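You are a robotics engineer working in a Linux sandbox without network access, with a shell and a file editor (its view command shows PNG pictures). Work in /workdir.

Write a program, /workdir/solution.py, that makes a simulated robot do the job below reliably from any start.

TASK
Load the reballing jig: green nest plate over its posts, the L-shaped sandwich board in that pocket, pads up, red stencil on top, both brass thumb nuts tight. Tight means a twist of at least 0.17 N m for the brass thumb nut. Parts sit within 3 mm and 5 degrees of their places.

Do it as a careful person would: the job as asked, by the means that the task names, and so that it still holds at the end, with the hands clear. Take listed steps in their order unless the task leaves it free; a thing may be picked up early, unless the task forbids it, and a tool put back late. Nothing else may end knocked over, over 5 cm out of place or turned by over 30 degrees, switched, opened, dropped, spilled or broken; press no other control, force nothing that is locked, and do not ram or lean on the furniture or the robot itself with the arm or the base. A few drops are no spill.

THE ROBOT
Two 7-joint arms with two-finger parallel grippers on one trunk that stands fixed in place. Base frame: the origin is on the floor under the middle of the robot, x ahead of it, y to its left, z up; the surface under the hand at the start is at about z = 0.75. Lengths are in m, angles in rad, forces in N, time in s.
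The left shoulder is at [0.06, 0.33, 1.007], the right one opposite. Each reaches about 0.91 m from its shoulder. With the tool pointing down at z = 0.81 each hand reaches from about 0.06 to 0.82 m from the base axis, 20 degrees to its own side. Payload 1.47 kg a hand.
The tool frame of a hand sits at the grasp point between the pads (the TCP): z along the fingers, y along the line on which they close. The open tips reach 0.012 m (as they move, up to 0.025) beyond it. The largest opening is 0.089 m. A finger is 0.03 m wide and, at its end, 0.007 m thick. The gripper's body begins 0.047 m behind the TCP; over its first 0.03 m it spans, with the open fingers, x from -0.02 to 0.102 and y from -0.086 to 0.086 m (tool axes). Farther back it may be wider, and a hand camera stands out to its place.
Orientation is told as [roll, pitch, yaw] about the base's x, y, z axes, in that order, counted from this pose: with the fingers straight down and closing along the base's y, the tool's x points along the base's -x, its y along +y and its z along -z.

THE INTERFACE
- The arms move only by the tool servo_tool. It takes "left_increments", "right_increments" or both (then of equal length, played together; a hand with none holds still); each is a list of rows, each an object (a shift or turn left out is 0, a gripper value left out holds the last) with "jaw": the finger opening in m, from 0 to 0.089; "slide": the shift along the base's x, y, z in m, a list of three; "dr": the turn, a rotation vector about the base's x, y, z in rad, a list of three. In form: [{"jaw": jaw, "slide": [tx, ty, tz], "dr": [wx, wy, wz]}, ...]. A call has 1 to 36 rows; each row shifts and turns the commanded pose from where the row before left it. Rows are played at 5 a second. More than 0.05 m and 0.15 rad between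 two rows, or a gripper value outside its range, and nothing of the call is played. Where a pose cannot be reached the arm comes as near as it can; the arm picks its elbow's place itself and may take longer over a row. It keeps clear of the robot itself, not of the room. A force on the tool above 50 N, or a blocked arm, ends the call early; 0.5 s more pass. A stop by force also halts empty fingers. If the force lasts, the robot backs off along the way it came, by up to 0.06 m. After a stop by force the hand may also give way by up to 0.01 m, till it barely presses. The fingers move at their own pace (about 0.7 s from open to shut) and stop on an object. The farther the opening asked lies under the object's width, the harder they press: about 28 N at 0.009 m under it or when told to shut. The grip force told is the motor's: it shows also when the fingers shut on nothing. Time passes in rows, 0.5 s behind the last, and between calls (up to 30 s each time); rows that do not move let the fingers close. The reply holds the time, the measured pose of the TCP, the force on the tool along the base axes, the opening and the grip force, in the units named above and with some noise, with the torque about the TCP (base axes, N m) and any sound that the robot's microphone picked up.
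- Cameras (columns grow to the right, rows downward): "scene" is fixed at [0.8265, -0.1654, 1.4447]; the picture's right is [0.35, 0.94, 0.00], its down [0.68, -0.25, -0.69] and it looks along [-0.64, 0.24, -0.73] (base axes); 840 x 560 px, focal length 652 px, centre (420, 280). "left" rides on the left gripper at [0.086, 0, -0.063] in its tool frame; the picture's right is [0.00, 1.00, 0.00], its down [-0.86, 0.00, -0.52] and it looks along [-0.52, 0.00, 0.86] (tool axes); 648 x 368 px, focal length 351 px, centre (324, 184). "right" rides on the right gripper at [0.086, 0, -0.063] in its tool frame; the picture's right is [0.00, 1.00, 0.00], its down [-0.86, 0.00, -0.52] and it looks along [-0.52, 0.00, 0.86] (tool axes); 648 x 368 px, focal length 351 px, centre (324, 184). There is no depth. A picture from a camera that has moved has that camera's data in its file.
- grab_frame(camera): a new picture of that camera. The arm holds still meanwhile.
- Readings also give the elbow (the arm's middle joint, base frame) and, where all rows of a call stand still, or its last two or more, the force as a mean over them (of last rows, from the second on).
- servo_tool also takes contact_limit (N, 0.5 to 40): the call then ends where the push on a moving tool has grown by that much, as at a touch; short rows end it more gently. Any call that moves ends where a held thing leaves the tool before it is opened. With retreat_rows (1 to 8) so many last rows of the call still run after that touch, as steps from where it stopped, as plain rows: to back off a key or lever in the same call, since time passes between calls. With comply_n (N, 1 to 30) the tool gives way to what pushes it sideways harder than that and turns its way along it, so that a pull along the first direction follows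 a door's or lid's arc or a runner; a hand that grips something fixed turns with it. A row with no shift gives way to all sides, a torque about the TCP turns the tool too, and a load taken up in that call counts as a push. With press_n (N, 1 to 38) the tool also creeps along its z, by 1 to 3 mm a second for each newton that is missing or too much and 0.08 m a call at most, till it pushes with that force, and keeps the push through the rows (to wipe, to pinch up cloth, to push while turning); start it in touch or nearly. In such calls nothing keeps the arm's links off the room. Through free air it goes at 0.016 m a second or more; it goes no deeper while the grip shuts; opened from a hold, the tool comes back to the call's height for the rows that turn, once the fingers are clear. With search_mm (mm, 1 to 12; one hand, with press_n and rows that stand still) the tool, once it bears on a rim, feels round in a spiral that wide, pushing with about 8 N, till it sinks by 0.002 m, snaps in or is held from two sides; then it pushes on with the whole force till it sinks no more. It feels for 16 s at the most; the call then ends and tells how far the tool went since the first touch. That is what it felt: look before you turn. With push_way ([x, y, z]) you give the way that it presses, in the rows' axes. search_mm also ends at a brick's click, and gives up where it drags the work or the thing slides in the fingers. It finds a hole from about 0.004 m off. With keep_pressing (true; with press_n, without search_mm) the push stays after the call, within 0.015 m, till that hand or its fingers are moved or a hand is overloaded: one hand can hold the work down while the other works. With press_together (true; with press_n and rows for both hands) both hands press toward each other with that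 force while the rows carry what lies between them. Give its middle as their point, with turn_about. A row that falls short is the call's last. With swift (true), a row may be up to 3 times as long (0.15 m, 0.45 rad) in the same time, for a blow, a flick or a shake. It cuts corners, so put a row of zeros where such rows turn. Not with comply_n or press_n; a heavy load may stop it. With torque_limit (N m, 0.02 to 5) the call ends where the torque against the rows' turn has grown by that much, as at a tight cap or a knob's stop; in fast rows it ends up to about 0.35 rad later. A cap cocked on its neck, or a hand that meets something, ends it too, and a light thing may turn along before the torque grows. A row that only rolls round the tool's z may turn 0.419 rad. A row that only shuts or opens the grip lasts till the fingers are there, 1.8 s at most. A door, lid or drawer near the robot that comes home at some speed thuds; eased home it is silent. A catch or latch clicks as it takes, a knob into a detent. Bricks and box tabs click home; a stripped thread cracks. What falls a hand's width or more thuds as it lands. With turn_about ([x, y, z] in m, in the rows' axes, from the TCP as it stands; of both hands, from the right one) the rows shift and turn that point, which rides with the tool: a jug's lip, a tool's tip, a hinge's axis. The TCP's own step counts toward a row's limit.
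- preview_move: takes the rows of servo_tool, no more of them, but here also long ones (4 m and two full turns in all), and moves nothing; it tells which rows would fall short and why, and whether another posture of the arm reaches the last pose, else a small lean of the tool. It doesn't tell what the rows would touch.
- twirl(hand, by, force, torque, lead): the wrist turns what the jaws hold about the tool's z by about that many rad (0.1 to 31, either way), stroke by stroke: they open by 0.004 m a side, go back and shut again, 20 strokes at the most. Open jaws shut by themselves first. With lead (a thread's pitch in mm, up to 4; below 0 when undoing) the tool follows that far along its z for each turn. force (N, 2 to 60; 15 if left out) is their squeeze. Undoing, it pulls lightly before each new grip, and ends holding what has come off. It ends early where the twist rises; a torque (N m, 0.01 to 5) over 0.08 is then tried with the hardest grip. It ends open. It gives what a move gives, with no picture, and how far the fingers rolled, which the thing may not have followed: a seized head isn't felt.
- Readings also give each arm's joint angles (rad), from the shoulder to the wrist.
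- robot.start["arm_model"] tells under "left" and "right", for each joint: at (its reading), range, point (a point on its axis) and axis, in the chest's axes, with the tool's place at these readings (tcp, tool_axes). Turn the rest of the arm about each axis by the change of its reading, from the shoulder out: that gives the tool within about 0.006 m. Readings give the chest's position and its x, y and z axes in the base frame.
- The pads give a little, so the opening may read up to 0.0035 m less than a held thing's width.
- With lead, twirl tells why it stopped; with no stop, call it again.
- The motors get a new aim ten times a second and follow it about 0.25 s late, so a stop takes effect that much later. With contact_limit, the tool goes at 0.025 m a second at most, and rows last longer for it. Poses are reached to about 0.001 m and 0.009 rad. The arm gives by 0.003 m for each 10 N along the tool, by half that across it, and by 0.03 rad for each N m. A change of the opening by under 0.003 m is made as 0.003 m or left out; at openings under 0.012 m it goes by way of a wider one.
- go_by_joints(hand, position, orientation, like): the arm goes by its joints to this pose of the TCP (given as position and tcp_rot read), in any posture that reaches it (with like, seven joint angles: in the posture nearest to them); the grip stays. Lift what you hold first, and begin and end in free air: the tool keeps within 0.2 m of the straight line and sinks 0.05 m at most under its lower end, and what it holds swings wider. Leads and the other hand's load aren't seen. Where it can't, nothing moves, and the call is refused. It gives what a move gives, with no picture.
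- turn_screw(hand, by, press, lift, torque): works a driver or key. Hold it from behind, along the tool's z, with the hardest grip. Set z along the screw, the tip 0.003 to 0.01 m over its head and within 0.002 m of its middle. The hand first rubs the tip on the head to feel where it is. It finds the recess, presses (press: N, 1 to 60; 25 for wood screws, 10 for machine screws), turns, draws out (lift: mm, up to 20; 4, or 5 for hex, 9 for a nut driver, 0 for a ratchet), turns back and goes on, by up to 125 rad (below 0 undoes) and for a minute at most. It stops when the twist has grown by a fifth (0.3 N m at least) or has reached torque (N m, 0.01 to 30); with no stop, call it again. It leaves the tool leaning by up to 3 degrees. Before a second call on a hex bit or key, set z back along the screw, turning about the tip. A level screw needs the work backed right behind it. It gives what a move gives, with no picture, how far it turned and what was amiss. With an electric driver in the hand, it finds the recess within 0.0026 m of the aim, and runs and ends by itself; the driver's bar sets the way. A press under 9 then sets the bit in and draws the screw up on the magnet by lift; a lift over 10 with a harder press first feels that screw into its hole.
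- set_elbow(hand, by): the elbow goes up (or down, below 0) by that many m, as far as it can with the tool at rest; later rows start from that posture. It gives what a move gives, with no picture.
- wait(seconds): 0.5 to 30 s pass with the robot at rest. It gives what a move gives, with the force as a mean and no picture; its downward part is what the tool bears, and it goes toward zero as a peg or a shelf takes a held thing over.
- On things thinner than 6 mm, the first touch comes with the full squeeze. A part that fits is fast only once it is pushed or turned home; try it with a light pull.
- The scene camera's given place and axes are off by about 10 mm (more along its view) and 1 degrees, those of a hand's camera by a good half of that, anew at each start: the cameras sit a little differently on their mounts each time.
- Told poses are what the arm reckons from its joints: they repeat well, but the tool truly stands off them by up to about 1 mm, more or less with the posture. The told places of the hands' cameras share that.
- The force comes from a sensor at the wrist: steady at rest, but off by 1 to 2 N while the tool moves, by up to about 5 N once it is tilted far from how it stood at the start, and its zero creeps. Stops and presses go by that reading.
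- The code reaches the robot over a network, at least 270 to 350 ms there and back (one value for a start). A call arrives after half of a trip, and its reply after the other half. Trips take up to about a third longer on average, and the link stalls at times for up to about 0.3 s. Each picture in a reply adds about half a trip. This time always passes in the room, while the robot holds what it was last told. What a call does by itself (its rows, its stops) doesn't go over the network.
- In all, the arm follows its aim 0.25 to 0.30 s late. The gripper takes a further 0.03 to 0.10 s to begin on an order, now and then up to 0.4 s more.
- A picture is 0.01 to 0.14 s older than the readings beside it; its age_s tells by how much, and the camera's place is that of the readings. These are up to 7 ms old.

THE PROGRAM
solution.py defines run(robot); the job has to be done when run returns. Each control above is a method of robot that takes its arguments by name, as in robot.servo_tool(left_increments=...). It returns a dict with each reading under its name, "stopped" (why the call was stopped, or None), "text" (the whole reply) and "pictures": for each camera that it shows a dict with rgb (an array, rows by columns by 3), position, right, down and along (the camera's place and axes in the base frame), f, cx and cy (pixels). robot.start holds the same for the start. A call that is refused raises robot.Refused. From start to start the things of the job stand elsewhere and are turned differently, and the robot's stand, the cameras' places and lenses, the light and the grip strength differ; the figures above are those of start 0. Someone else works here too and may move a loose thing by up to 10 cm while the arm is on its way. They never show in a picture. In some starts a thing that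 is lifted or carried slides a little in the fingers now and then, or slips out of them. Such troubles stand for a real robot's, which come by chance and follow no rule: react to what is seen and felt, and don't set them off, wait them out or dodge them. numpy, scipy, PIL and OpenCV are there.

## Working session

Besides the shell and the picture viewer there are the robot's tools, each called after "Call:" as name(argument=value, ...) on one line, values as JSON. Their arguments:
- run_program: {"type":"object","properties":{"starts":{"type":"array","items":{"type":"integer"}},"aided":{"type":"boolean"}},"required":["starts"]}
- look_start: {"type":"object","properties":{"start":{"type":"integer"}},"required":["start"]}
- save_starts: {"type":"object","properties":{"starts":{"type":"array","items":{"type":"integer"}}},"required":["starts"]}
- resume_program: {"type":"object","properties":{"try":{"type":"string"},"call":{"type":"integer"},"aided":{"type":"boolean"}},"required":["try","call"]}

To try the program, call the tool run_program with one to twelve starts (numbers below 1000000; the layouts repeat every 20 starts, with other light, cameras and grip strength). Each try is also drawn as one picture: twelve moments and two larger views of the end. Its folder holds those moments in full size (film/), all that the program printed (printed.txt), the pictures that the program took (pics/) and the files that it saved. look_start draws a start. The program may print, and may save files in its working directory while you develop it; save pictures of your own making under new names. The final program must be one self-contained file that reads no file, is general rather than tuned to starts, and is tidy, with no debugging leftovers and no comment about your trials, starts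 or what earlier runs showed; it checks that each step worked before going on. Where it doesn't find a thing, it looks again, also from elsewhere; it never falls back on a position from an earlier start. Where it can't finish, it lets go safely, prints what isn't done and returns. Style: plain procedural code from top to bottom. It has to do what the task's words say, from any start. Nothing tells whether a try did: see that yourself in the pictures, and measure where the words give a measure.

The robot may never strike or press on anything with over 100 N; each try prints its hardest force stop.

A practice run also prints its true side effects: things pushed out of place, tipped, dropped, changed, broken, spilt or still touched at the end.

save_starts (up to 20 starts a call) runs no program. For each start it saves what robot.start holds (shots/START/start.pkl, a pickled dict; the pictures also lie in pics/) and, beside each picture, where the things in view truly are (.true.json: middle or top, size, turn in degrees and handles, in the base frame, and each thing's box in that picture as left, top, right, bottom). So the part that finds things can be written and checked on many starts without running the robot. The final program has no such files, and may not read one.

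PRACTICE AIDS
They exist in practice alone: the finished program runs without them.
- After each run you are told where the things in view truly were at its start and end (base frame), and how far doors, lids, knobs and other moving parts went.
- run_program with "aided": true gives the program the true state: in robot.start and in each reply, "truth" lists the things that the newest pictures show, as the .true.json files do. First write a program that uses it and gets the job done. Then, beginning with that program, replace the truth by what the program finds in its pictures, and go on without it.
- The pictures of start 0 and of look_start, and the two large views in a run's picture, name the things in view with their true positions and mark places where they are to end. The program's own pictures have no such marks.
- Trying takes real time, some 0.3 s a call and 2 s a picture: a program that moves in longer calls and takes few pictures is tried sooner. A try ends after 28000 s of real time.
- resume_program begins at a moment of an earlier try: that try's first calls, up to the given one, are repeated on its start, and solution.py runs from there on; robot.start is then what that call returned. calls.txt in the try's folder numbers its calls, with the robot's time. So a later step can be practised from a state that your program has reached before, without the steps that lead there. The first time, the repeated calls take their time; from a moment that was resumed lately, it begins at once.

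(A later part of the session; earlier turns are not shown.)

```bash
cd /workdir; cat src/e*.py src/f*.py
```

```text
# ---------------------------------------------------------------- finding things

def appearance(name):
    """The kind of outline by which a thing is seen from above, and where that lies in the thing's frame."""
    return (top_of_stack(), frame(SEAT[top_of_stack()])) if name == "jig" else (kind_of(name), np.eye(4))


def lies_flat(pose):
    return abs(pose[2, 3] - TABLE) < 1e-6 and tilt_of(pose) < 1e-3


def boxes_round(name, margin=0):
    """The boxes of all things but the named one, widened by a margin."""
    return [box for other, pose in state["things"].items() if other != name
            for box in boxes_of(other, pose, (margin, margin, 0))]


def twin_of(name):
    """The pose of the other nut, in a list; for other things an empty one."""
    return [pose for other, pose in state["things"].items() if other != name and kind_of(other) == kind_of(name)]


def sightings(view, name):
    """Where a view shows a thing like the named one flat on the bench, the likeliest first."""
    kind, offset = appearance(name)
    eye = camera_pose(view)[:3, 3]
    mounted = [box for pose in twin_of(name) if not lies_flat(pose) for box in boxes_of(name, pose, 0.008)]
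    kit = [pose for other, pose in state["things"].items() if other != name]
    found = []
    for pose, share in detect(view, kind, TABLE + offset[2, 3]):
        share -= 2 * max(0, min((gap(pose, other) for other in kit), default=0) - 0.2)
        if view["camera"] == "scene":
            share -= 0.2 * sum(other == kind and gap(pose, place) < 0.03 for other, place in state["doubted"])
        if share > 0.45 and not covered(eye, pose[None, :3, 3], mounted)[0]:
            found.append((share, pose @ np.linalg.inv(offset)))
    poses = [pose for _, pose in sorted(found, key=lambda item: -item[0])]
    for twin in filter(lies_flat, twin_of(name)):
        if len(poses) > 1:
            poses.pop(int(np.argmin([gap(pose, twin) for pose in poses])))
        else:
            poses = [pose for pose in poses if gap(pose, twin) > (0.03 if view["camera"] == "scene" else 0.012)]
    return poses


def record(name, pose):
    """Keep a new pose. The jig's outline doesn't tell its ends apart, so they stay as they were; its load goes with it."""
    before = state["things"].get(name)
    if name == "jig" and before is not None and abs(wrap(yaw_of(pose) - yaw_of(before))) > math.pi / 2:
        pose = pose @ level(0, 0, 0, math.pi)
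    if kind_of(name) == "nut":
        pose = level(*pose[:3, 3], math.atan2(pose[1, 2], pose[0, 2])) @ frame(turn=(0, tilt_of(pose), 0))
    state["things"][name] = pose
    if name == "jig":
        state["things"].update({other: seat_of(other) for other in state["loaded"]})


def take_stock(view, names):
    """Record the named things that a view shows. Gives the names that it doesn't."""
    missing = []
    for name in names:
        poses = sightings(view, name)
        if poses:
            record(name, poses[0])
        else:
            missing.append(name)
    return missing


def survey(names):
    """Find the named things from afar: by the scene camera, then by the hands' cameras from several places."""
    for hand in HANDS:
        park(hand)
    missing = take_stock(look("scene"), names)
    DEBUG("survey", names, missing, [_p(state["things"][name]) for name in names if name not in missing])
    middle = state["things"].get("jig", frame((0.5, 0, TABLE)))
    for x, y in ((0, 0), (-0.08, 0.15), (-0.08, -0.15), (0.08, 0.15), (0.08, -0.15), (-0.05, 0.3), (-0.05, -0.3)):
        for roll in (-1.6, 1.6):
            if not missing:
                return
            target = shifted(middle, (x, y, 0))
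            hand = nearer_hand(target)
            travel(hand, viewpoint(hand, target, 0.95, bearing(hand, target) + math.pi + roll), WIDE_OPEN)
            missing = take_stock(look(hand), missing)
    if missing:
        raise RuntimeError("I can't find the " + " or the ".join(missing))


def prepare(hand):
    """Calibrate a hand's camera before its first use."""
    for _ in range(5):
        if hand in state["calibrated"]:
            return
        if calibrate(hand):
            state["calibrated"].add(hand)
        else:
            survey([name for name in ("nest", "stencil") if name not in state["loaded"]] or ["jig"])
    raise RuntimeError(f"I can't calibrate the {hand} camera")


def correct_scene_camera(first_seen):
    """Shift the scene camera, and what only it has seen, by the error that the hands' cameras have found in it."""
    measured = [name for name in ("jig", "nest", "stencil") if state["things"][name] is not first_seen[name]]
    shift = min((state["things"][name][:3, 3] - first_seen[name][:3, 3] for name in measured), key=np.linalg.norm)
    if np.linalg.norm(shift) < 0.06:
        axes = np.array([state["robot"].start["pictures"]["scene"][axis] for axis in ("right", "down", "along")])
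        state["camera error"]["scene"] = frame(axes @ shift)
        state["things"].update({name: shifted(pose, shift) for name, pose in first_seen.items() if state["things"][name] is pose})


def measure(view, name, covers=()):
    """Update a thing's place from a hand's view. Gives how far it lies from where it was known, or None if it isn't seen."""
    kind, offset = appearance(name)
    before = state["things"][name]
    hidden = list(covers)
    if lies_flat(before):
        guesses = [before] + sorted(sightings(view, name), key=lambda pose: gap(pose, before))[:1]
        pose, share = best_fit(fit([view], kind, guess @ offset, LYING, (12, 6, 3, 2.5),
                                   list(covers) + (stack_covers(guess) if name == "jig" else [])) for guess in guesses)
        pose = level(*pose[:2, 3], TABLE, yaw_of(pose))
    else:
        pose, share = fit_pads(view, [before]) if name == "board" else fit([view], kind, before, SHIFTED)
        pose = along_ray(view, pose, before[2, 3])
    DEBUG("measure", kind, view, pose @ offset, share, between(before, pose), hidden)
    if share < 0.6:
        return None
    record(name, pose)
    corner = np.array(SIZE[kind]) / 2 * (kind != "nut")
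    return max(gap(pose, before), math.dist(apply(pose, corner), apply(before, corner)))


def search_again(name):
    """Look for a thing from afar, since it isn't where it was expected."""
    state["doubted"].append((appearance(name)[0], state["things"][name]))
    survey([name])


def locate(hand, name, yaw):
    """Look at a thing that lies flat, and look for it anew till it is where it is expected."""
    prepare(hand)
    for attempt in range(8):
        height, turn = ((CRUISE_HEIGHT, 0), (0.86, 0.6))[attempt % 2]
        travel(hand, viewpoint(hand, state["things"][name], height, yaw + turn), WIDE_OPEN)
        moved = measure(look(hand), name)
        if moved is not None and moved < 0.04:
            return
        if moved is None and attempt % 2:
            if name != "jig":
                examine(name)
                return
            search_again(name)
    raise RuntimeError(f"I can't make out the {name}")


def settle(name):
    """Take the small errors out of the pose of a thing that rests on the bench."""
    pose = state["things"][name]
    lowest = corners_of(name, pose)[:, 2].min() - TABLE
    if abs(pose[2, 3] - TABLE) < 0.002 and tilt_of(pose) * SIZE[kind_of(name)][0] < 0.004:
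        record(name, level(*pose[:2, 3], TABLE, yaw_of(pose)))
    elif lowest < 0.002:
        record(name, shifted(pose, [0, 0, -lowest]))


def examine(name):
    """Look from three sides at a thing that may lie at any slope and height, and look for it anew if it isn't there."""
    kind = kind_of(name)
    for attempt in range(8):
        expected = state["things"][name]
        hand = nearer_hand(expected)
        prepare(hand)
        views = []
        for roll in np.array([1.3, 0, -1.3]) + (0, 0.6, -0.6)[attempt % 3]:
            yaw = bearing(hand, expected) + math.pi + roll
            travel(hand, viewpoint(hand, expected, (0.87, 0.92)[attempt % 2], yaw), WIDE_OPEN)
            views.append(look(hand))
        found = detect_askew(views, kind, stack_covers(state["things"]["jig"]))
        poses = [pose for pose, share in found if share > 0.6 and all(gap(pose, twin) > 0.012 for twin in twin_of(name))]
        DEBUG_ALL("examined", kind, views[1], found, expected)
        if poses:
            record(name, min(poses, key=lambda pose: gap(pose, expected)))
            settle(name)
            if gap(state["things"][name], expected) < 0.04:
                return
        elif attempt % 2:
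            search_again(name)
    raise RuntimeError(f"I can't make out the {name}")


def inspect_jig():
    """Measure the jig. While it is bare, also tell its thick post from its thin one."""
    hand, vote = nearer_hand(state["things"]["jig"]), 0.0
    for turn in (0.3, 0.9, -0.5, -1.2):
        locate(hand, "jig", bearing(hand, state["things"]["jig"]) + math.pi + turn)
        if top_of_stack() != "jig":
            return
        travel(hand, viewpoint(hand, state["things"]["jig"], CARRY_HEIGHT, yaw_of(hand_pose(hand))))
        view = look(hand)
        if measure(view, "jig") is not None:
            vote += thick_post_ahead(view, state["things"]["jig"])
        if abs(vote) > 0.7:
            break
    DEBUG("vote", vote)
    if vote < 0:
        state["things"]["jig"] = state["things"]["jig"] @ level(0, 0, 0, math.pi)


# ---------------------------------------------------------------- choosing a grip

# Where each kind of thing can be gripped: x and y in its frame, the turn of the closing line, and its width there.
# The first is the grip for seating it.
GRIP_PLACES = {
    "jig": [(0, 0, 0, 0.074)],
    "nest": [(x, 0, 0, 0.055) for x in (0, 0.02, -0.02, 0.04, -0.04)],
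    "stencil": [(x, 0, 0, 0.0556) for x in (0, 0.02, -0.02, 0.04, -0.04)],
    "board": [(x, 0, 0, 0.030) for x in (0.009, 0.015, 0.021, 0.027, 0.003, -0.003)]
    + [(x, 0.006, 0, 0.018) for x in (-0.019, -0.024, -0.029)]
    + [(0, y, math.pi / 2, 0.046) for y in (0.006, 0, 0.012, -0.006, 0.018)],
    "nut": [(x * math.cos(turn), x * math.sin(turn), turn, 0.024)
            for x in (0, 0.005, -0.005, 0.009, -0.009) for turn in np.arange(12) * math.pi / 12]}
# How far under the middle of a thing the finger tips reach, and how far over the bench they stay.
TIP_DROP = {"jig": 0.005, "nest": 0.0045, "stencil": 0.003, "board": 0.0015, "nut": 0.00525}
TIP_FLOOR = 0.0008
# How much wider than a thing the fingers open, and how far they then keep from others: at ease, and in a tight spot.
PLAYS = ((0.012, 0.004), (0.006, 0.001))
# Turns of the hand about its closing line.
LEANS = (0, 0.12, -0.12, 0.24, -0.24, 0.36, -0.36)
# How far the hand tilts at the most: any way, and with the camera going up.
MOST_TILT, MOST_LEAN = 0.5, 1.05
SQUEEZE = 0.010


def way_up(pose):
    """The steepest way along the pads of a hand in this pose."""
    up = UP - pose[:3, 1] * pose[2, 1]
    return up / (np.linalg.norm(up) + 1e-9)


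def hand_points(width, opening):
    """Points on the underside of the space that the fingers sweep as they shut, and of the camera and the gripper."""
    rows = [(y, 0) for y in np.linspace(width / 2, opening / 2 + 0.007, 6)] + [(opening / 2 + 0.012, 0.018)]
    fingers = [(x, side * y, z - tip_depth(width)) for x in np.linspace(-0.015, 0.015, 11) for y, z in rows for side in (1, -1)]
    camera = [(-0.102, y, 0.04) for y in (-0.025, 0.025)]
    body = [(0.04, y, z) for y in np.linspace(-0.06, 0.06, 5) for z in (0.075, 0.1, 0.125, 0.15)]
    return np.array(fingers + camera + body)


def bite(name, pose, width):
    """On how many of their points, 2 mm apart, the pads of a hand in this pose bear on a thing; the lesser of the two."""
    counts = []
    for side in (1, -1):
        pad = [(x, side * (width / 2 - 0.002), z - tip_depth(width))
               for x in np.linspace(-0.013, 0.013, 14) for z in (0.0033, 0.005, 0.007)]
        points = apply(between(state["things"][name], pose), pad)
        inside = np.any([((points > low) & (points < high)).all(axis=1) for _, low, high in boxes_of(name, pose)], axis=0)
        if kind_of(name) == "nut":
            inside &= np.hypot(points[:, 0], points[:, 1]) < 0.0105
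        counts.append(inside.sum())
    return min(counts)


def grip_pose(name, grip):
    """The hand's pose for a grip, as deep as the things round about allow; None if that is too shallow or too steep."""
    kind = kind_of(name)
    x, y, turn, width = grip["place"]
    pose = state["things"][name] @ level(x, y, MIDDLE[kind], turn + grip["side"])
    if abs(pose[2, 1]) > math.sin(MOST_TILT):
        return None
    up = way_up(pose)
    pose[:3, 0], pose[:3, 2] = np.cross(pose[:3, 1], up), up
    pose = pose @ frame((0, 0, -TIP_DROP[kind]), (0, grip["lean"], 0)) @ frame((0, 0, tip_depth(width)))
    points = apply(pose, hand_points(width, width + grip["play"])) - 0.0004 * up
    room = room_under(points, up, boxes_round(name, grip["margin"]), TABLE + TIP_FLOOR - 0.0004)
    pose = shifted(pose, max(0, -room) * up)
    return pose if bite(name, pose, width) >= 3 else None


def hand_for(hand, name, place, held):
    """The hand's pose that puts a held thing at a place. A nut is turned as it suits the wrist."""
    if kind_of(name) == "nut":
        place = place @ level(0, 0, 0, bearing(hand, place) + math.pi - yaw_of(place @ np.linalg.inv(held)))
    return place @ np.linalg.inv(held)


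def laying_pose(hand, name, place, held):
    """The hand's pose that lays a held thing on the bench, as level as the hand can tilt for that."""
    yaw, roll, lean = Rotation.from_matrix(hand_for(hand, name, place, held)[:3, :3]).as_euler("ZXY")
    angles = yaw, np.clip(roll, -MOST_TILT, MOST_TILT), np.clip(lean, -MOST_TILT, MOST_LEAN if kind_of(name) == "nut" else MOST_TILT)
    pose = frame(turn=Rotation.from_euler("ZXY", angles).as_rotvec())
    pose = shifted(pose, place[:3, 3] - (pose @ held)[:3, 3])
    return shifted(pose, [0, 0, TABLE - corners_of(name, pose @ held)[:, 2].min()])


def choose_grip(name, seating):
    """The hand and grip that best suit seating a thing, or laying it flat; the camera keeps over the known bench."""
    kind, thing = kind_of(name), state["things"][name]
    if seating and not lies_flat(thing):
        return None, None
    places = GRIP_PLACES[kind][:12 if kind == "nut" else 1] if seating else GRIP_PLACES[kind]
    middle = np.mean([pose[:2, 3] for pose in state["things"].values()], axis=0) - [0.05, 0]
    options = []
    for place, side, lean, (play, margin) in product(places, (0, math.pi), LEANS[:1] if seating else LEANS, PLAYS):
        grip = {"place": place, "side": side, "lean": lean, "play": play, "margin": margin}
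        start = grip_pose(name, grip)
        if start is None:
            continue
        held = between(start, thing)
        outreach = math.dist(apply(start, CAMERA_ON_HAND)[:2], middle) - math.dist(start[:2, 3], middle)
        failures = sum(gap(start, pose) < 0.01 and abs(wrap(yaw_of(start) - yaw_of(pose))) < 0.3 for pose in state["failed grips"])
        cost = (12 * outreach + 3 * failures + 3 * (play < PLAYS[0][0]) + 12 / bite(name, start, place[3])
                + 40 * math.hypot(*place[:2]) + {"board": 30, "nut": 3}.get(kind, 10) * tilt_of(held))
        for hand in HANDS:
            end = hand_for(hand, name, seat_of(name), held) if seating else laying_pose(hand, name, at_height(frame(thing[:3, 3]), TABLE), held)
            strains = [strain(hand, at_height(pose, CARRY_HEIGHT)) for pose in ((start, end) if seating else (start,))]
            if max(strains) <= 1:
                options.append((cost + sum(value ** 3 for value in strains) + 20 * tilt_of(end @ held), hand, grip))
    return min(options, key=lambda option: option[0], default=(0, None, None))[1:]


# ---------------------------------------------------------------- picking up and setting down

def holds():
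    """Whether the fingers are still shut on what they took."""
    hand, width = state["holding"]["hand"], state["holding"]["width"]
    return abs(reading(hand, "grip_width") - width + 0.001) < 0.004 and reading(hand, "grasp_force") > 8


def reach_down(hand, goal, width, opening):
    """Lower the open fingers round a thing. Near the bench they feel for its top, which tells how long they truly are."""
    up = way_up(goal)
    sag = (tip_depth(width) - tip_depth(opening)) * goal[2, 2]
    spare = apply(goal, hand_points(width, opening))[:, 2].min() - TABLE
    height = goal[2, 3] + state["tip error"][hand]
    if spare < 0.0042 and up[2] > 0.995:
        short = lower(hand, height - spare - sag - 0.005, 3.0, 0.0015) - (height - spare - sag)
        DEBUG("touch", short, spare)
        if abs(short) < 0.002 and tilt_of(goal) < 0.01:
            state["tip error"][hand] += short
        rise(hand, sag + (spare if abs(short) < 0.002 else max(spare - short, 0.0005)))
        return
    lower(hand, height, 3.0, 0.0015, up)
    if state["reply"]["stopped"]:
        rise(hand, sag + 0.0003, up=up)
        return
    for _ in range(3):
        if abs(height - hand_pose(hand)[2, 3]) > 0.0003:
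            rise(hand, height - hand_pose(hand)[2, 3], up=up)


def grasp(hand, name, grip):
    """Shut the fingers on a loose thing. Tells whether they hold it."""
    width = grip["place"][3]
    opening = width + grip["play"]
    clear = 0.022 if name != "jig" and lies_flat(state["things"][name]) else 0.05
    goal = grip_pose(name, grip)
    if not travel(hand, shifted(goal, clear * way_up(goal)), opening):
        state["failed grips"].append(goal)
        return False
    view = look(hand)
    moved = measure(view, name)
    goal = grip_pose(name, grip)
    if moved is None or moved > 0.01 or goal is None:
        return False
    if name == "board" and state["pads"] is None:
        state["pads"] = pad_pattern(view, state["things"][name])
    align(hand, shifted(goal, (clear - 0.008) * way_up(goal)))
    reach_down(hand, goal, width, opening)
    x, _, z = between(goal, hand_pose(hand))[:3, 3]
    held = between(goal @ frame((x, 0, z)), state["things"][name])
    DEBUG("reached", grip, x, z - state["tip error"][hand], _p(held))
    if bite(name, goal @ frame((x, 0, z - state["tip error"][hand] - 0.0002)), width) >= 2:
        set_opening(hand, width - SQUEEZE)
        state["holding"] = {"hand": hand, "name": name, "width": width, "held": held}
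        if holds():
            return True
        state["holding"] = None
        if reading(hand, "grasp_force") > 8:
            set_opening(hand, min(reading(hand, "grip_width") + 0.005, opening))
    print(f"The fingers didn't get hold of the {name}.")
    state["failed grips"].append(goal)
    rise(hand, clear, 0.005, way_up(goal))
    return False


def lost():
    """Note that what was held has left the fingers: it is looked for under them first."""
    hand, name = state["holding"]["hand"], state["holding"]["name"]
    print(f"The {name} has slipped out of the fingers.")
    state["holding"] = None
    record(name, level(*hand_pose(hand)[:2, 3], TABLE, yaw_of(hand_pose(hand))))
    rise(hand, max(0.01, CRUISE_HEIGHT - hand_pose(hand)[2, 3]), 0.01)


def release():
    hand = state["holding"]["hand"]
    set_opening(hand, state["holding"]["width"] + 0.008)
    state["holding"] = None
    rise(hand, max(0.02, CARRY_HEIGHT - 0.01 - hand_pose(hand)[2, 3]))


def take(name, seating):
    """Look at a loose thing, grip it for seating it or for laying it flat, and lift it. Tells whether it is held."""
    hand, grip = choose_grip(name, seating)
    if hand is not None and lies_flat(state["things"][name]):
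        locate(hand, name, yaw_of(grip_pose(name, grip)))
        hand, grip = choose_grip(name, seating)
    DEBUG("grip", hand, grip)
    if hand is None or not grasp(hand, name, grip):
        return False
    if name != "jig":
        lowest = corners_of(name, state["things"][name])[:, 2].min()
        rise(hand, max(0.02, safe_height() - 0.027 - lowest), 0.015)
    if not holds():
        lost()
    return state["holding"] is not None


def distance_to(name, pose, points):
    """The level distance from points to a thing in this pose; below 0 inside it."""
    local = abs(apply(np.linalg.inv(level(*pose[:3, 3], yaw_of(pose))), points)[..., :2])
    if kind_of(name) == "nut":
        return np.linalg.norm(local, axis=-1) - SIZE["nut"][0] / 2
    outside = local - np.array(SIZE[kind_of(name)][:2]) / 2
    return np.linalg.norm(np.maximum(outside, 0), axis=-1) + np.minimum(outside.max(axis=-1), 0)


def others_on_bench(name):
    """The jig and the things that aren't on it, but for the named one, as (name, pose)."""
    return [(other, pose) for other, pose in state["things"].items()
            if other != name and (other == "jig" or other not in state["loaded"])]


def footprint(name, yaw):
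    """Points round the origin that a thing turned like this takes up, with the open fingers beside it."""
    length, width, _ = SIZE[kind_of(name)]
    areas = [(np.eye(4), length / 2 + 0.006, width / 2 + 0.006)]
    areas += [(level(x, y, 0, turn), 0.02, across / 2 + 0.017) for x, y, turn, across in GRIP_PLACES[kind_of(name)]]
    return np.vstack([apply(level(0, 0, 0, yaw) @ pose, list(product(np.linspace(-a, a, 15), np.linspace(-b, b, 15), [0])))
                      for pose, a, b in areas])


def free_places(name, pose, others):
    """Poses on the bare bench, turned like this pose and nearest to it first, that keep clear of the others."""
    free = state["bare"].copy()
    for other, place in others_on_bench(None):
        free |= (distance_to(other, place, BENCH_GRID) < 0.012) & lies_flat(place)
    free = cv2.morphologyEx(np.uint8(free), cv2.MORPH_CLOSE, np.ones((2, 2), np.uint8))
    for other, place in others:
        free[distance_to(other, place, BENCH_GRID) < 0.003] = 0
    brush = np.zeros((51, 51), np.uint8)
    cells = np.int32(np.round(footprint(name, yaw_of(pose))[:, 1::-1] / GRID_STEP)) + 25
    cv2.fillConvexPoly(brush, cv2.convexHull(cells), 1)
    points = BENCH_GRID[cv2.erode(free, brush, borderValue=0) > 0]
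    return (level(*point, yaw_of(pose)) for point in points[np.argsort(np.linalg.norm(points - pose[:3, 3], axis=1))])


def hands_in_reach(pose):
    """How many of the hands can work over this place."""
    return sum(strain(hand, level(*pose[:2, 3], CARRY_HEIGHT, bearing(hand, pose) + math.pi)) < 0.97 for hand in HANDS)


def laying_goals(others):
    """Poses of the hand that lay what it holds on the robot's side of the jig, in reach of both hands; the nearest first."""
    hand, name, width, held = (state["holding"][key] for key in ("hand", "name", "width", "held"))
    points, boxes = hand_points(width, width + 0.008), boxes_round(name, 0.01)
    for place in free_places(name, hand_pose(hand) @ held, others):
        if place[0, 3] < state["things"]["jig"][0, 3] - 0.03 and hands_in_reach(shifted(place, [0.02, 0, 0])) == 2:
            goal = laying_pose(hand, name, place, held)
            if strain(hand, goal) < 0.9 and room_under(apply(goal, points), UP, boxes, 0) > 0:
                yield goal


def set_down(keep_clear=()):
    """Lay what is held on the bench at a free place, or failing that back where it came from."""
    hand, name, held = (state["holding"][key] for key in ("hand", "name", "held"))
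    taken = others_on_bench(name) + list(keep_clear)
    for _ in range(5):
        goal = next(laying_goals(taken), state["things"][name] @ np.linalg.inv(held))
        DEBUG("lay", _p(goal), _p(goal @ held))
        if travel(hand, shifted(goal, [0, 0, 0.02])):
            lower(hand, goal[2, 3] - 0.012, 4.0)
        if not holds():
            lost()
            return
        if hand_pose(hand)[2, 3] < goal[2, 3] + 0.003 + 0.015 * tilt_of(goal):
            break
        taken.append((name, goal @ held))
    record(name, level(*(hand_pose(hand) @ held)[:2, 3], TABLE, yaw_of(hand_pose(hand) @ held)))
    release()


def move_aside(name, keep_clear=()):
    """Lay a loose thing at a free place, as flat as it can be turned in one go."""
    if take(name, False):
        set_down(keep_clear)


def jig_in_reach(jig):
    return hands_in_reach(jig) == 2 and all(hands_in_reach(jig @ frame(seat)) for seat in SEAT.values())


def bring_jig_near():
    """Slide the jig toward the robot, no farther than needed for the hands to work over it."""
    for _ in range(8):
        jig = state["things"]["jig"]
        if jig_in_reach(jig):
            return
        place = next((pose for pose in free_places("jig", jig, []) if jig_in_reach(shifted(pose, [0.003, 0, 0]))), None)
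        if place is None:
            break
        way = [shifted(jig, part * (place[:3, 3] - jig[:3, 3])) for part in (0.5, 1)]
        swept = np.vstack([footprint("jig", yaw_of(jig)) + pose[:3, 3] for pose in way])
        blockers = [other for other, pose in others_on_bench("jig") if distance_to(other, pose, swept).min() < 0]
        DEBUG("jig to", _p(place), blockers)
        if blockers:
            move_aside(blockers[0], [("jig", pose) for pose in way])
        elif take("jig", False):
            hand, held = state["holding"]["hand"], state["holding"]["held"]
            move(hand, place @ np.linalg.inv(held), step=0.004, contact_limit=20)
            record("jig", hand_pose(hand) @ held)
            release()
            inspect_jig()
    raise RuntimeError("I can't bring the jig within reach")
```

```bash
cd /workdir; cat src/g*.py; cat dev.py h1.py h2.py slip.py ed.py
```

```text
# ---------------------------------------------------------------- loading the jig

ATTEMPTS = 24
TORQUE = 0.23
PITCH = 1.0
NUT_OPENING = 0.036
# A nut slips over its post till its underside is at this height; then the thread takes it.
THREAD_START = 0.0428


def pose_in_hand(view):
    """Measure how the held thing sits in the fingers; None if it can't be made out."""
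    hand, name, held = (state["holding"][key] for key in ("hand", "name", "held"))
    kind, guess = kind_of(name), hand_pose(hand) @ held
    pitch = 1e-6 if kind == "nut" else 0.1
    pose, _ = fit([view], kind, guess, np.array([0.005, 1e-6, 0.002, 1e-6, pitch, 1e-6]), (20, 10, 5))
    pose, share = fit([view], kind, pose, np.array([0.005, 0.001, 0.002, 1e-6, pitch, 0.01]), (3, 2.5))
    if name == "board":
        pose, share = fit_pads(view, [guess, pose])
    DEBUG("in hand", name, view, pose, share, between(hand_pose(hand), pose))
    return between(hand_pose(hand), pose) if share > (0.75 if kind == "nut" else 0.6) else None


def seating_pose():
    """The hand's pose that puts the held thing in its seat."""
    hand, name, held = (state["holding"][key] for key in ("hand", "name", "held"))
    return hand_for(hand, name, seat_of(name), held)


def bring_over(height):
    """Carry what is held over its seat, with its underside at this height on the jig. Tells whether it is there."""
    hand, name = state["holding"]["hand"], state["holding"]["name"]
    aside = -0.03 if kind_of(name) == "nut" else 0
    travel(hand, at_height(seating_pose() @ frame((aside, 0, 0)), CARRY_HEIGHT))
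    for attempt in range(7):
        if not holds():
            return False
        view = look(hand)
        held = pose_in_hand(view)
        if held is None:
            print(f"The {name} doesn't sit well in the fingers.")
            return False
        state["holding"]["held"] = held
        moved = measure(view, "jig", boxes_of(name, hand_pose(hand) @ held, 0.002))
        if attempt == 0 and (moved is None or moved > 0.02):
            print("The jig isn't seen where it was.")
            return False
        goal = shifted(seating_pose(), [0, 0, height - SEAT[name][2]])
        if tilt_of(goal) > 0.25 or strain(hand, goal) > 1.05:
            return False
        if attempt > 0 and gap(goal, hand_pose(hand)) < 0.0006 and np.linalg.norm(turn_of(between(goal, hand_pose(hand)))) < 0.015:
            break
        if attempt == 0 and move(hand, at_height(goal, CARRY_HEIGHT))["stopped"]:
            return False
        if attempt == 0 and move(hand, goal, step=0.005, contact_limit=6)["stopped"]:
            return False
        align(hand, goal)
    return holds()


def nut_height(hand, name, expected):
    """How high a nut's underside stands on its post, in the jig's frame; the post's top if it isn't seen there."""
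    view = look(hand)
    measure(view, "jig", boxes_of(name, seat_of(name) @ frame((0, 0, 0.005)), (0.002, 0.002, 0.009)))
    guess = at_height(seat_of(name), TABLE + expected)
    pose, share = fit([view], "nut", guess, np.array([0.0001, 0.0005, 0.01, 1e-6, 1e-6, 1e-6]), (16, 8, 3, 2.5))
    DEBUG("nut height", name, view, pose, share, between(guess, pose))
    return pose[2, 3] - TABLE if share > 0.5 else POST_TOP


def insert():
    """Lower what is held into its seat, or a nut onto the start of its thread. Tells whether it went in."""
    hand, name = state["holding"]["hand"], state["holding"]["name"]
    nut = kind_of(name) == "nut"
    end, force, step, allowed = (THREAD_START, 4.0, 0.001, 0.0015) if nut else (SEAT[name][2], 10.0, 0.0015, 0.0025)
    for attempt in range(3):
        if not bring_over(0.029 if name == "board" else POST_TOP + 0.003):
            return False
        home = seating_pose()[2, 3] - SEAT[name][2] + end
        short = lower(hand, home - 0.004, force, step) - home
        DEBUG("lowered", name, short)
        if short > allowed and name != "board" and holds():
            play(hand, [{"slide": [0, 0, 0]}] * 2, press_n=8, search_mm=2 + attempt)
            rise(hand, 0.002)
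            short = lower(hand, hand_pose(hand)[2, 3] - 0.005 if nut else home - 0.004, force, step) - home
            DEBUG("searched", short)
        if not holds():
            return False
        if nut:
            short = nut_height(hand, name, end) - end
        if short < allowed:
            return short > -0.003
        print(f"The {name} stopped {1000 * short:.0f} mm short.")
    return False


def is_seated(hand, name):
    """Look whether the board or a plate lies flat in its seat."""
    travel(hand, viewpoint(hand, seat_of(name), CARRY_HEIGHT, yaw_of(hand_pose(hand))))
    view = look(hand)
    if name == "board":
        measure(view, "jig")
    seat = seat_of(name)
    pose, share = fit_pads(view, [seat]) if name == "board" else fit([view], name, seat, LOOSE, (6, 3, 2.5), stack_covers(state["things"]["jig"]))
    off = between(seat, pose)
    DEBUG("seated", name, view, pose, share, off, stack_covers(state["things"]["jig"]))
    flat = abs(off[2, 3]) < (0.0012 if name == "board" else 0.002) and tilt_of(off) < 0.03
    return share > 0.6 and flat and gap(seat, pose) < 0.005 and abs(yaw_of(off)) < 0.06


def centre_on_post(hand, name):
    """Put the open fingers round a nut on its post, with the wrist in the middle of its range."""
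    held = frame((0, 0, -0.006 - tip_depth(SIZE["nut"][0])))
    goal = hand_for(hand, name, seat_of(name), held)
    if gap(goal, hand_pose(hand)) > 0.004:
        travel(hand, shifted(goal, [0, 0, 0.005]), NUT_OPENING)
    move(hand, level(*hand_pose(hand)[:3, 3], yaw_of(goal)), NUT_OPENING)
    measure(look(hand), "jig", boxes_of(name, seat_of(name) @ frame((0, 0, 0.003)), (0.002, 0.002, 0.007)))
    align(hand, hand_for(hand, name, seat_of(name), held))


def screw_down(hand, name):
    """Turn a nut that stands on its post till it is tight on the stencil. Tells whether it is; if not, it is undone."""
    turned = 0
    for _ in range(5):
        centre_on_post(hand, name)
        reply = note(state["robot"].twirl(hand=hand, by=13, force=20, torque=TORQUE, lead=PITCH))
        DEBUG("twirl", reply["fingers rolled"], reply["strokes"], reply["stopped"])
        turned += abs(reply["fingers rolled"])
        if "nothing" in (reply["stopped"] or ""):
            return False
        if "torque asked for" in (reply["stopped"] or ""):
            centre_on_post(hand, name)
            rise(hand, 0.015)
            if nut_height(hand, name, SEAT[name][2]) < SEAT[name][2] + 0.0018:
                return True
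            break
    while turned > -math.pi:
        centre_on_post(hand, name)
        note(state["robot"].twirl(hand=hand, by=-13, force=30, lead=-PITCH))
        turned -= 13
        if reading(hand, "grasp_force") > 8:
            set_opening(hand, NUT_OPENING)
            break
    return False


def at_seat(name):
    """Whether a thing was last seen in its seat, or a nut on its post."""
    off = between(seat_of(name), state["things"][name])
    if kind_of(name) == "nut":
        return math.hypot(*off[:2, 3]) < 0.004 and off[2, 3] < 0.009 and tilt_of(off) < 0.2
    return np.linalg.norm(off[:3, 3]) < 0.004 and np.linalg.norm(turn_of(off)) < 0.05


def put_in(name):
    """Take a thing that lies flat on the bench to its seat and let go of it. Gives the hand that did so, or None."""
    if not take(name, True):
        return None
    hand = state["holding"]["hand"]
    if not insert():
        if holds():
            set_down()
        else:
            lost()
        return None
    record(name, seat_of(name))
    if kind_of(name) == "nut":
        set_opening(hand, NUT_OPENING)
        state["holding"] = None
    else:
        release()
    return hand


def mount(name):
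    """Put a part in its place on the jig, with new tries where it slips, jams or is moved."""
    doubts = 0
    for attempt in range(ATTEMPTS):
        hand = None
        if at_seat(name) and doubts < 2:
            hand = nearer_hand(seat_of(name))
        elif choose_grip(name, True)[0] is None:
            move_aside(name)
        else:
            doubts = 0
            hand = put_in(name)
        if hand is not None:
            if screw_down(hand, name) if kind_of(name) == "nut" else is_seated(hand, name):
                state["loaded"].append(name)
                record(name, seat_of(name))
                print(f"The {name} is in its place.")
                return
            print(f"The {name} doesn't sit right.")
            doubts += 1
        examine(name)
        if lies_flat(state["things"][name]):
            inspect_jig()
            bring_jig_near()
    raise RuntimeError(f"I can't get the {name} into its place")


def pair_nuts():
    """Give each post the nut that lies nearer to it."""
    things = state["things"]
    kept, swapped = (gap(things[a], seat_of("nut 1")) ** 2 + gap(things[b], seat_of("nut 2")) ** 2
                     for a, b in (("nut 1", "nut 2"), ("nut 2", "nut 1")))
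    if swapped < kept:
        things["nut 1"], things["nut 2"] = things["nut 2"], things["nut 1"]


def run(robot):
    state.update({"robot": robot, "reply": robot.start, "things": {}, "loaded": ["jig"], "holding": None, "pads": None,
                  "doubted": [], "failed grips": [], "parked": set(), "calibrated": set(),
                  "bare": np.zeros(BENCH_GRID.shape[:2], bool),
                  "tip error": {hand: 0.001 for hand in HANDS},
                  "offset": {hand: np.zeros(3) for hand in HANDS},
                  "camera error": {camera: np.eye(4) for camera in HANDS + ("scene",)}})
    try:
        survey(["nest", "stencil", "jig", "board", "nut 1", "nut 2"])
        first_seen = dict(state["things"])
        for hand in HANDS:
            prepare(hand)
        inspect_jig()
        correct_scene_camera(first_seen)
        bring_jig_near()
        for name in ("nest", "board", "stencil"):
            mount(name)
        pair_nuts()
        for name in ("nut 1", "nut 2"):
            mount(name)
    except (RuntimeError, robot.Refused) as trouble:
        print("Stopped:", trouble)
        if state["holding"]:
            set_down()
    for hand in HANDS:
        park(hand)
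    undone = [name for name in SEAT if name not in state["loaded"]]
    print("Not done: " + ", ".join(undone) if undone else "The jig is loaded and both nuts are tight.")


import pickle as _pk
np.set_printoptions(precision=4, suppress=True, linewidth=200)
_n = [0]
_truth = [[]]
def _p(pose):
    return "%s %s" % (np.round(pose[:3, 3] * 1000, 1), np.round(np.degrees(turn_of(pose)), 2))
_log = open("debug.txt", "w", buffering=1)
_print = print
def print(*a, show=True):
    _print(*a, file=_log)
    if show:
        _print(*a)
def DEBUG(tag, *a):
    print = lambda *x: globals()["print"](*x, show=False)
    t = "[%.0f]" % state["reply"]["time"]
    if len(a) > 3 and isinstance(a[1], dict):
        name, view, pose, share = a[:4]
        _n[0] += 1
        print(t, "#%d" % _n[0], tag, name, view["camera"], _p(pose), "share %.2f" % share, "| " + _p(a[4]) if len(a) > 4 else "")
        key = {"nest": "nest", "board": "sandwich", "stencil": "stencil", "nut": "thumb nut", "jig": "reballing"}[kind_of(name)]
        near = [x for x in _truth[0] if key in x["name"]]
        if near:
            x = min(near, key=lambda x: math.dist(x["centre"], pose[:3, 3]))
            if x.get("tilt", 0) > 2 or math.dist(x["centre"][:2], pose[:2, 3]) > 0.005:
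                print("      TRUE", x["centre"], "yaw", x["yaw"], "tilt", x.get("tilt"), x.get("foot_top_z"))
        covers = a[5] if len(a) > 5 else ()
        cv2.imwrite("o%03d.jpg" % _n[0], overlay(view, kind_of(name), pose, covers))
    else:
        print(t, tag, *[np.round(x, 4) if isinstance(x, float) else x for x in a])
def DEBUG_ALL(tag, kind, view, found, expected):
    for pose, share in found:
        DEBUG(tag, kind, view, pose, share, between(expected, pose))
        print("      tilt %.0f" % math.degrees(tilt_of(pose)), "middle", np.round(apply(pose, [0, 0, SIZE[kind][2] / 2]) * 1000, 1), show=False)
    if not found:
        print("examined: nothing", show=False)
_look, _views = look, []
def look(camera):
    v = _look(camera)
    _views.append({k: (np.float16(x) if k == "rgb" else x) for k, x in v.items() if k != "layers"} | {"error": state["camera error"][camera].copy(), "time": state["reply"]["time"], "hand": hand_pose(camera) if camera in HANDS else None})
    return v
_calls = [0]
_note = note
def note(reply):
    _note(reply)
    bits = []
    for h in HANDS:
        f = np.array(reply[h + "_contact_force"])
        if h not in state["parked"]:
            bits.append("%s %s rot %s F %s w %.4f g %.0f" % (h[0], np.round(np.array(reply[h + "_position"]) * 1000, 1), np.round(reply[h + "_tcp_rot"], 2), f, reply[h + "_grip_width"], reply[h + "_grasp_force"]))
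    import inspect as _i
    who = ">".join(f.function for f in _i.stack(0)[1:6][::-1] if f.function not in ("play", "run", "<module>"))
    sound = [l for l in reply["text"].split("\n") if "sound" in l.lower() or "heard" in l.lower()]
    print("   . %.1f" % reply["time"], who, *bits, reply["stopped"] or "", *sound, show=False)
    return reply
_run = run
def run(robot):
    grab = robot.grab_frame
    def grab_frame(**k):
        reply = grab(**k)
        truth = reply.get("truth") or []
        _truth[0] = truth.get("things", []) if isinstance(truth, dict) else truth
        return reply
    robot.grab_frame = grab_frame
    try:
        _run(robot)
    finally:
        for h in HANDS:
            print("camera", h, _p(state["camera error"][h]), state["offset"][h], show=False)
        _pk.dump(_views, open("views.pkl", "wb"))


import random as _r
def mount(name):
    if name != "nest":
        raise RuntimeError("test over")
    name = "nut 1"
    for k in range(4):
        for attempt in range(7):
            if lies_flat(state["things"][name]) and take(name, False):
                break
            if not lies_flat(state["things"][name]):
                move_aside(name)
            examine(name)
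            print("now", round(math.degrees(tilt_of(state["things"][name]))))
        else:
            raise RuntimeError("no recovery")
        hand = state["holding"]["hand"]
        goal = next(laying_goals(others_on_bench(name)))
        goal = at_height(level(*goal[:3, 3], bearing(hand, goal) + math.pi), 0.84 + 0.02 * _r.random()) @ frame(turn=(0, 0.8 + 0.3 * _r.random(), 0))
        travel(hand, goal)
        set_opening(hand, 0.03)
        lost()
        examine(name)
        print("fell", round(math.degrees(tilt_of(state["things"][name]))))


def run(robot):
    state.update({"robot": robot, "reply": robot.start, "things": {"jig": level(.415,.02,.75,1.57)}, "holding": None, "parked": {"right"}, "offset": {h: np.zeros(3) for h in HANDS}})
    h = "left"
    print(reading(h, "joint angles"), reading(h, "elbow"))
    print([(j["range"]) for j in robot.start.get("arm_model", {}).get(h, {}).get("joints", [])])
    r = robot.preview_move(left_increments=[{"slide": [0.036, -0.01, -0.03], "dr": [0, 0, -0.5]}]); print(r["text"][:900])
    r = move(h, level(0.414, 0.153, 0.84, 1.05)); print(r["text"][:1200])


import random as _r
_play, _drops = play, {}
DROPS = {"nest": 1, "board": 2, "stencil": 1, "nut 1": 2, "nut 2": 2}
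def play(hand, rows, **options):
    h = state["holding"]
    way = sum(np.linalg.norm(row.get("slide", [0, 0, 0])) for row in rows)
    if h and h["hand"] == hand and _drops.get(h["name"], 0) < DROPS.get(h["name"], 0) and way > 0.005 and holds() and len(rows) < 33:
        if _r.random() < (0.25 if way < 0.08 else 0.6):
            _drops[h["name"]] = _drops.get(h["name"], 0) + 1
            k = _r.randrange(len(rows) - 1)
            reply = _play(hand, rows[:k] + [dict(rows[k], jaw=h["width"] + 0.003)] + rows[k + 1:k + 2] + [{"slide": [0, 0, 0]}], **options)
            _play(hand, [{"jaw": h["width"] - SQUEEZE}]); reply = _play(hand, [{"slide": [0, 0, 0]}])
            reply["stopped"] = "test drop"
            print("TEST DROP", h["name"], "at", _p(hand_pose(hand)), show=False)
            return reply
    return _play(hand, rows, **options)
def sub(path, old, new, count=1):
    s=open('src/'+path).read()
    assert s.count(old)>=1, (path, old)
    assert count!=1 or s.count(old)==1, (path, old, s.count(old))
    open('src/'+path,'w').write(s.replace(old,new))
def cut(path, start, end, new):
    s=open('src/'+path).read()
    i=s.index(start); j=s.index(end,i) if end else len(s)
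    open('src/'+path,'w').write(s[:i]+new+s[j:])
a,b,c,d,e,f,g='a_geom.py b_vision.py c_motion.py d_look.py e_find.py f_handle.py g_load.py'.split()
```

```bash
cd /workdir; ls runs | tail -12; sed -n 55,75p runs/021_start1000/calls.txt | cut -c1-220; grep -n "" runs/021_start1000/debug.txt | sed -n 60,130p | cut -c1-220
```

```text
018_start21
019_start28
019_start30
019_start39
020_start1001
020_start1002
020_start1003
020_start1004
021_start1000
021_start1007
021_start1008
021_start1011
55 118.4 s servo_tool
56 120.5 s servo_tool
57 126.4 s servo_tool
58 127.7 s servo_tool
59 128.8 s servo_tool
60 131.0 s servo_tool
61 134.7 s servo_tool
62 135.0 s grab_frame
63 138.4 s servo_tool
64 138.8 s grab_frame
65 141.8 s servo_tool
66 142.1 s grab_frame
67 150.1 s servo_tool
68 150.4 s grab_frame
69 155.4 s servo_tool
70 156.4 s servo_tool
71 156.8 s grab_frame
72 158.1 s servo_tool
73 159.1 s servo_tool
74 160.2 s servo_tool
75 161.3 s servo_tool
60:      tilt 14 middle [256.5  39.3 755.4]
61:[142] #6 examined nut left [414.1 153.6 749.9] [-0.3  -1.44  0.09] share 0.92 | [ 31.3 -17.6  -0.1] [-0.3  -1.44  0.09]
62:      tilt 1 middle [413.9 153.6 756.9]
63:[142] #7 examined nut left [255.1  41.8 766.8] [ 84.43 142.21  -7.25] share 0.58 | [-127.6 -129.4   16.8] [ 84.43 142.21  -7.25]
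64:      tilt 165 middle [256.3  40.3 760.1]
65:fell 0
66:   . 150.1 take>locate>travel>move l [377.9 162.6 868.6] rot [-0.    0.    1.54] F [-0.1 -1.  -0.3] w 0.0889 g 0 
67:[150] #8 measure nut left [413.9 153.5 750. ] [ 0.  0. -0.] share 0.93 | [-0.2 -0.1 -0. ] [ 0. -0. -0.]
68:[150] grip left {'place': (0.0, 0.0, np.float64(1.0471975511965976), 0.024), 'side': 0, 'lean': 0, 'play': 0.012, 'margin': 0.004}
69:   . 155.4 take>grasp>travel>move l [378.  162.6 868.2] rot [-0.    0.    1.54] F [ 0.1 -0.7 -0.1] w 0.0356 g 0 
70:   . 156.4 take>grasp>travel>move l [378.1 162.4 867.2] rot [-0.01  0.    1.53] F [-0.1 -0.7 -0.1] w 0.0356 g 0 
71:[156] #9 measure nut left [414.  153.4 750. ] [ 0.  0. -0.] share 0.98 | [ 0.  -0.1  0. ] [ 0.  0. -0.]
72:   . 158.1 take>grasp>align>move l [376.5 161.4 866. ] rot [-0.01  0.    1.53] F [-0.2 -1.   0. ] w 0.0356 g 0 
73:   . 159.1 take>grasp>align>move l [377.1 161.3 864.7] rot [-0.01  0.    1.52] F [ 0.2 -0.8 -0.1] w 0.0356 g 0 
74:   . 160.2 take>grasp>align>move l [375.9 161.2 863.4] rot [-0.01  0.    1.52] F [ 0.1 -0.7 -0.1] w 0.0356 g 0 
75:   . 161.3 take>grasp>align>move l [376.  159.9 862.5] rot [-0.01  0.    1.52] F [ 0.1 -0.6  0. ] w 0.0356 g 0 
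76:   . 169.3 grasp>reach_down>lower>rise l [376.3 160.3 808.4] rot [-0.01  0.    1.52] F [ 0.1 -0.8  0.3] w 0.0356 g 0 
77:   . 174.4 grasp>reach_down>lower>rise l [375.7 160.5 780.5] rot [-0.01  0.    1.52] F [-0.2 -1.   0.2] w 0.0356 g 0 stopped in row 21 (left hand): the force on the tool changed by as much as was asked; the commanded 
78:[174] touch 0.0059 0.004
79:   . 175.6 take>grasp>reach_down>rise l [375.8 160.6 781.4] rot [-0.01  0.    1.52] F [-0.2 -0.7  0.1] w 0.0356 g 0 
80:[176] reached {'place': (0.0, 0.0, np.float64(1.0471975511965976), 0.024), 'side': 0, 'lean': 0, 'play': 0.012, 'margin': 0.004} -0.0142 0.0022 [ 14.2   0.  -32.2] [  0.   0. -60.]
81:   . 177.1 mount>take>grasp>set_opening l [375.8 160.5 781.4] rot [-0.01  0.    1.51] F [-0.2 -0.8 -0.1] w 0.0136 g 0 
82:   . 178.1 mount>take>grasp>set_opening l [375.8 160.6 781.4] rot [-0.01  0.    1.51] F [-0.1 -0.8 -0.2] w 0.0136 g 0 
83:The fingers didn't get hold of the nut 1.
84:   . 180.2 mount>take>grasp>rise l [375.9 160.6 803. ] rot [-0.01  0.    1.51] F [ 0.  -0.9 -0.3] w 0.0136 g 0 
85:   . 181.6 mount>examine>travel>rise l [375.7 160.3 840. ] rot [-0.01  0.    1.51] F [ 0.  -0.7 -0.3] w 0.0136 g 0 
86:   . 186.5 mount>examine>travel>move l [421.9 161.7 868.1] rot [-0.  -0.  -2.3] F [-0.1 -0.8 -0.2] w 0.0884 g 0 
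87:   . 190.3 mount>examine>travel>move l [421.7 151.5 869.3] rot [-0.    0.    2.68] F [-0.1 -0.9 -0.1] w 0.0884 g 0 
88:   . 193.7 mount>examine>travel>move l [412.2 146.  868.8] rot [-0.    0.    1.64] F [ 0.  -0.8 -0.2] w 0.0884 g 0 
89:[194] #10 examined nut left [277.2  49.4 759.3] [ 14.56 -55.14   9.96] share 0.28 | [-136.7 -104.     9.3] [ 14.56 -55.14   9.96]
90:      TRUE [0.257, 0.042, 0.757] yaw -71.0 tilt 0 [0.75, 0.764]
91:      tilt 57 middle [271.7  47.4 763.2]
92:[194] #11 examined nut left [414.1 152.9 750.4] [-3.66 -1.44 -0.42] share 0.92 | [ 0.1 -0.6  0.4] [-3.66 -1.44 -0.42]
93:      tilt 4 middle [413.9 153.3 757.4]
94:[194] #12 examined nut left [235.1  24.2 748.3] [-77.27 141.24 -13.33] share 0.29 | [-178.8 -129.2   -1.7] [-77.27 141.24 -13.33]
95:      TRUE [0.257, 0.042, 0.757] yaw -71.0 tilt 0 [0.75, 0.764]
96:      tilt 159 middle [237.6  24.3 741.8]
97:now 0
98:   . 201.9 take>locate>travel>move l [411.1 146.3 868.8] rot [-0.    0.    1.64] F [-0.1 -1.  -0.2] w 0.0884 g 0 
99:[202] #13 measure nut left [413.9 153.4 750. ] [ 0.    0.   93.91] share 0.95 | [-0.2  0.5  0. ] [ 0.    0.   93.91]
100:[202] grip left {'place': (0.0, 0.0, np.float64(0.5235987755982988), 0.024), 'side': 0, 'lean': 0, 'play': 0.012, 'margin': 0.004}
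101:   . 207.3 take>grasp>travel>move l [410.3 146.2 868.9] rot [-0.    0.    1.63] F [ 0.2 -0.9 -0.3] w 0.0356 g 0 
102:   . 208.4 take>grasp>travel>move l [409.4 146.  867.9] rot [-0.01 -0.    1.63] F [ 0.2 -0.9 -0.2] w 0.0356 g 0 
103:[208] #14 measure nut left [414.1 153.5 750. ] [ 0.    0.   99.73] share 0.92 | [0.3 0.1 0. ] [ 0.    0.   99.73]
104:   . 210.0 take>grasp>align>move l [408.5 145.8 866.7] rot [-0.01 -0.    1.62] F [ 0.1 -1.2 -0.2] w 0.0356 g 0 
105:   . 211.1 take>grasp>align>move l [407.6 145.8 866.6] rot [-0.01  0.    1.62] F [ 0.1 -0.7 -0.3] w 0.0356 g 0 
106:   . 212.2 take>grasp>align>move l [406.8 144.8 865.8] rot [-0.01  0.    1.61] F [ 0.  -1.2 -0.1] w 0.0356 g 0 
107:   . 213.2 take>grasp>align>move l [406.6 144.6 864.5] rot [-0.02 -0.    1.6 ] F [ 0.5 -0.5 -0.3] w 0.0356 g 0 
108:   . 221.3 grasp>reach_down>lower>rise l [406.3 145.  810.9] rot [-0.01 -0.    1.61] F [ 0.1 -0.9 -0.3] w 0.0356 g 0 
109:   . 225.6 grasp>reach_down>lower>rise l [407.  145.1 787.9] rot [-0.02 -0.    1.61] F [ 0.1 -0.7  0.5] w 0.0356 g 0 stopped in row 18 (left hand): the force on the tool changed by as much as was asked; the commanded
110:[226] touch 0.0132 0.004
111:   . 226.9 take>grasp>reach_down>rise l [405.8 145.  789.2] rot [-0.01 -0.    1.61] F [ 0.1 -0.9 -0.5] w 0.0356 g 0 
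112:[227] reached {'place': (0.0, 0.0, np.float64(0.5235987755982988), 0.024), 'side': 0, 'lean': 0, 'play': 0.012, 'margin': 0.004} -0.0119 0.0099 [ 11.9   0.  -39.9] [  0.   0. -30.]
113:The fingers didn't get hold of the nut 1.
114:   . 228.9 mount>take>grasp>rise l [406.  145.  810.6] rot [-0.01  0.    1.61] F [-0.1 -0.8 -0.4] w 0.0356 g 0 
115:   . 230.4 mount>examine>travel>rise l [406.3 144.8 839.6] rot [-0.01  0.    1.61] F [ 0.2 -0.7 -0.2] w 0.0356 g 0 
116:   . 235.3 mount>examine>travel>move l [419.5 162.1 870.8] rot [-0.   0.  -2.3] F [ 0.1 -0.8 -0.4] w 0.0889 g 0 
117:   . 239.0 mount>examine>travel>move l [421.9 150.  868.8] rot [ 0.   -0.    2.68] F [ 0.1 -0.6 -0.5] w 0.0889 g 0 
118:   . 242.2 mount>examine>travel>move l [412.5 146.4 869. ] rot [-0.    0.    1.65] F [ 0.  -0.9  0. ] w 0.0889 g 0 
119:[242] #15 examined nut left [241.3  29.2 753.9] [-47.31 100.44   5.27] share 0.33 | [-172.9 -124.3    3.9] [-47.31 100.44   5.27]
120:      TRUE [0.257, 0.042, 0.757] yaw -71.0 tilt 0 [0.75, 0.764]
121:      tilt 111 middle [247.   32.4 751.4]
122:[242] #16 examined nut left [413.  153.2 750. ] [-1.82  3.36 -0.02] share 0.94 | [-1.1 -0.3 -0. ] [-1.82  3.36 -0.02]
123:      tilt 4 middle [413.4 153.4 756.9]
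124:[242] #17 examined nut left [243.5  31.5 756. ] [-38.69 105.58   7.28] share 0.32 | [-170.7 -122.     6. ] [-38.69 105.58   7.28]
125:      TRUE [0.257, 0.042, 0.757] yaw -71.0 tilt 0 [0.75, 0.764]
126:      tilt 112 middle [249.3  34.3 753.3]
127:now 0
128:   . 250.1 take>locate>travel>move l [411.4 145.4 872.3] rot [-0.    0.    1.64] F [ 0.1 -0.8 -0.6] w 0.0889 g 0 
129:[250] #18 measure nut left [413.7 153.7 750. ] [ 0.    0.   81.11] share 0.90 | [0.7 0.5 0. ] [ 0.    0.   81.11]
130:[250] grip left {'place': (0.0, 0.0, np.float64(1.5707963267948966), 0.024), 'side': 0, 'lean': 0, 'play': 0.012, 'margin': 0.004}
```

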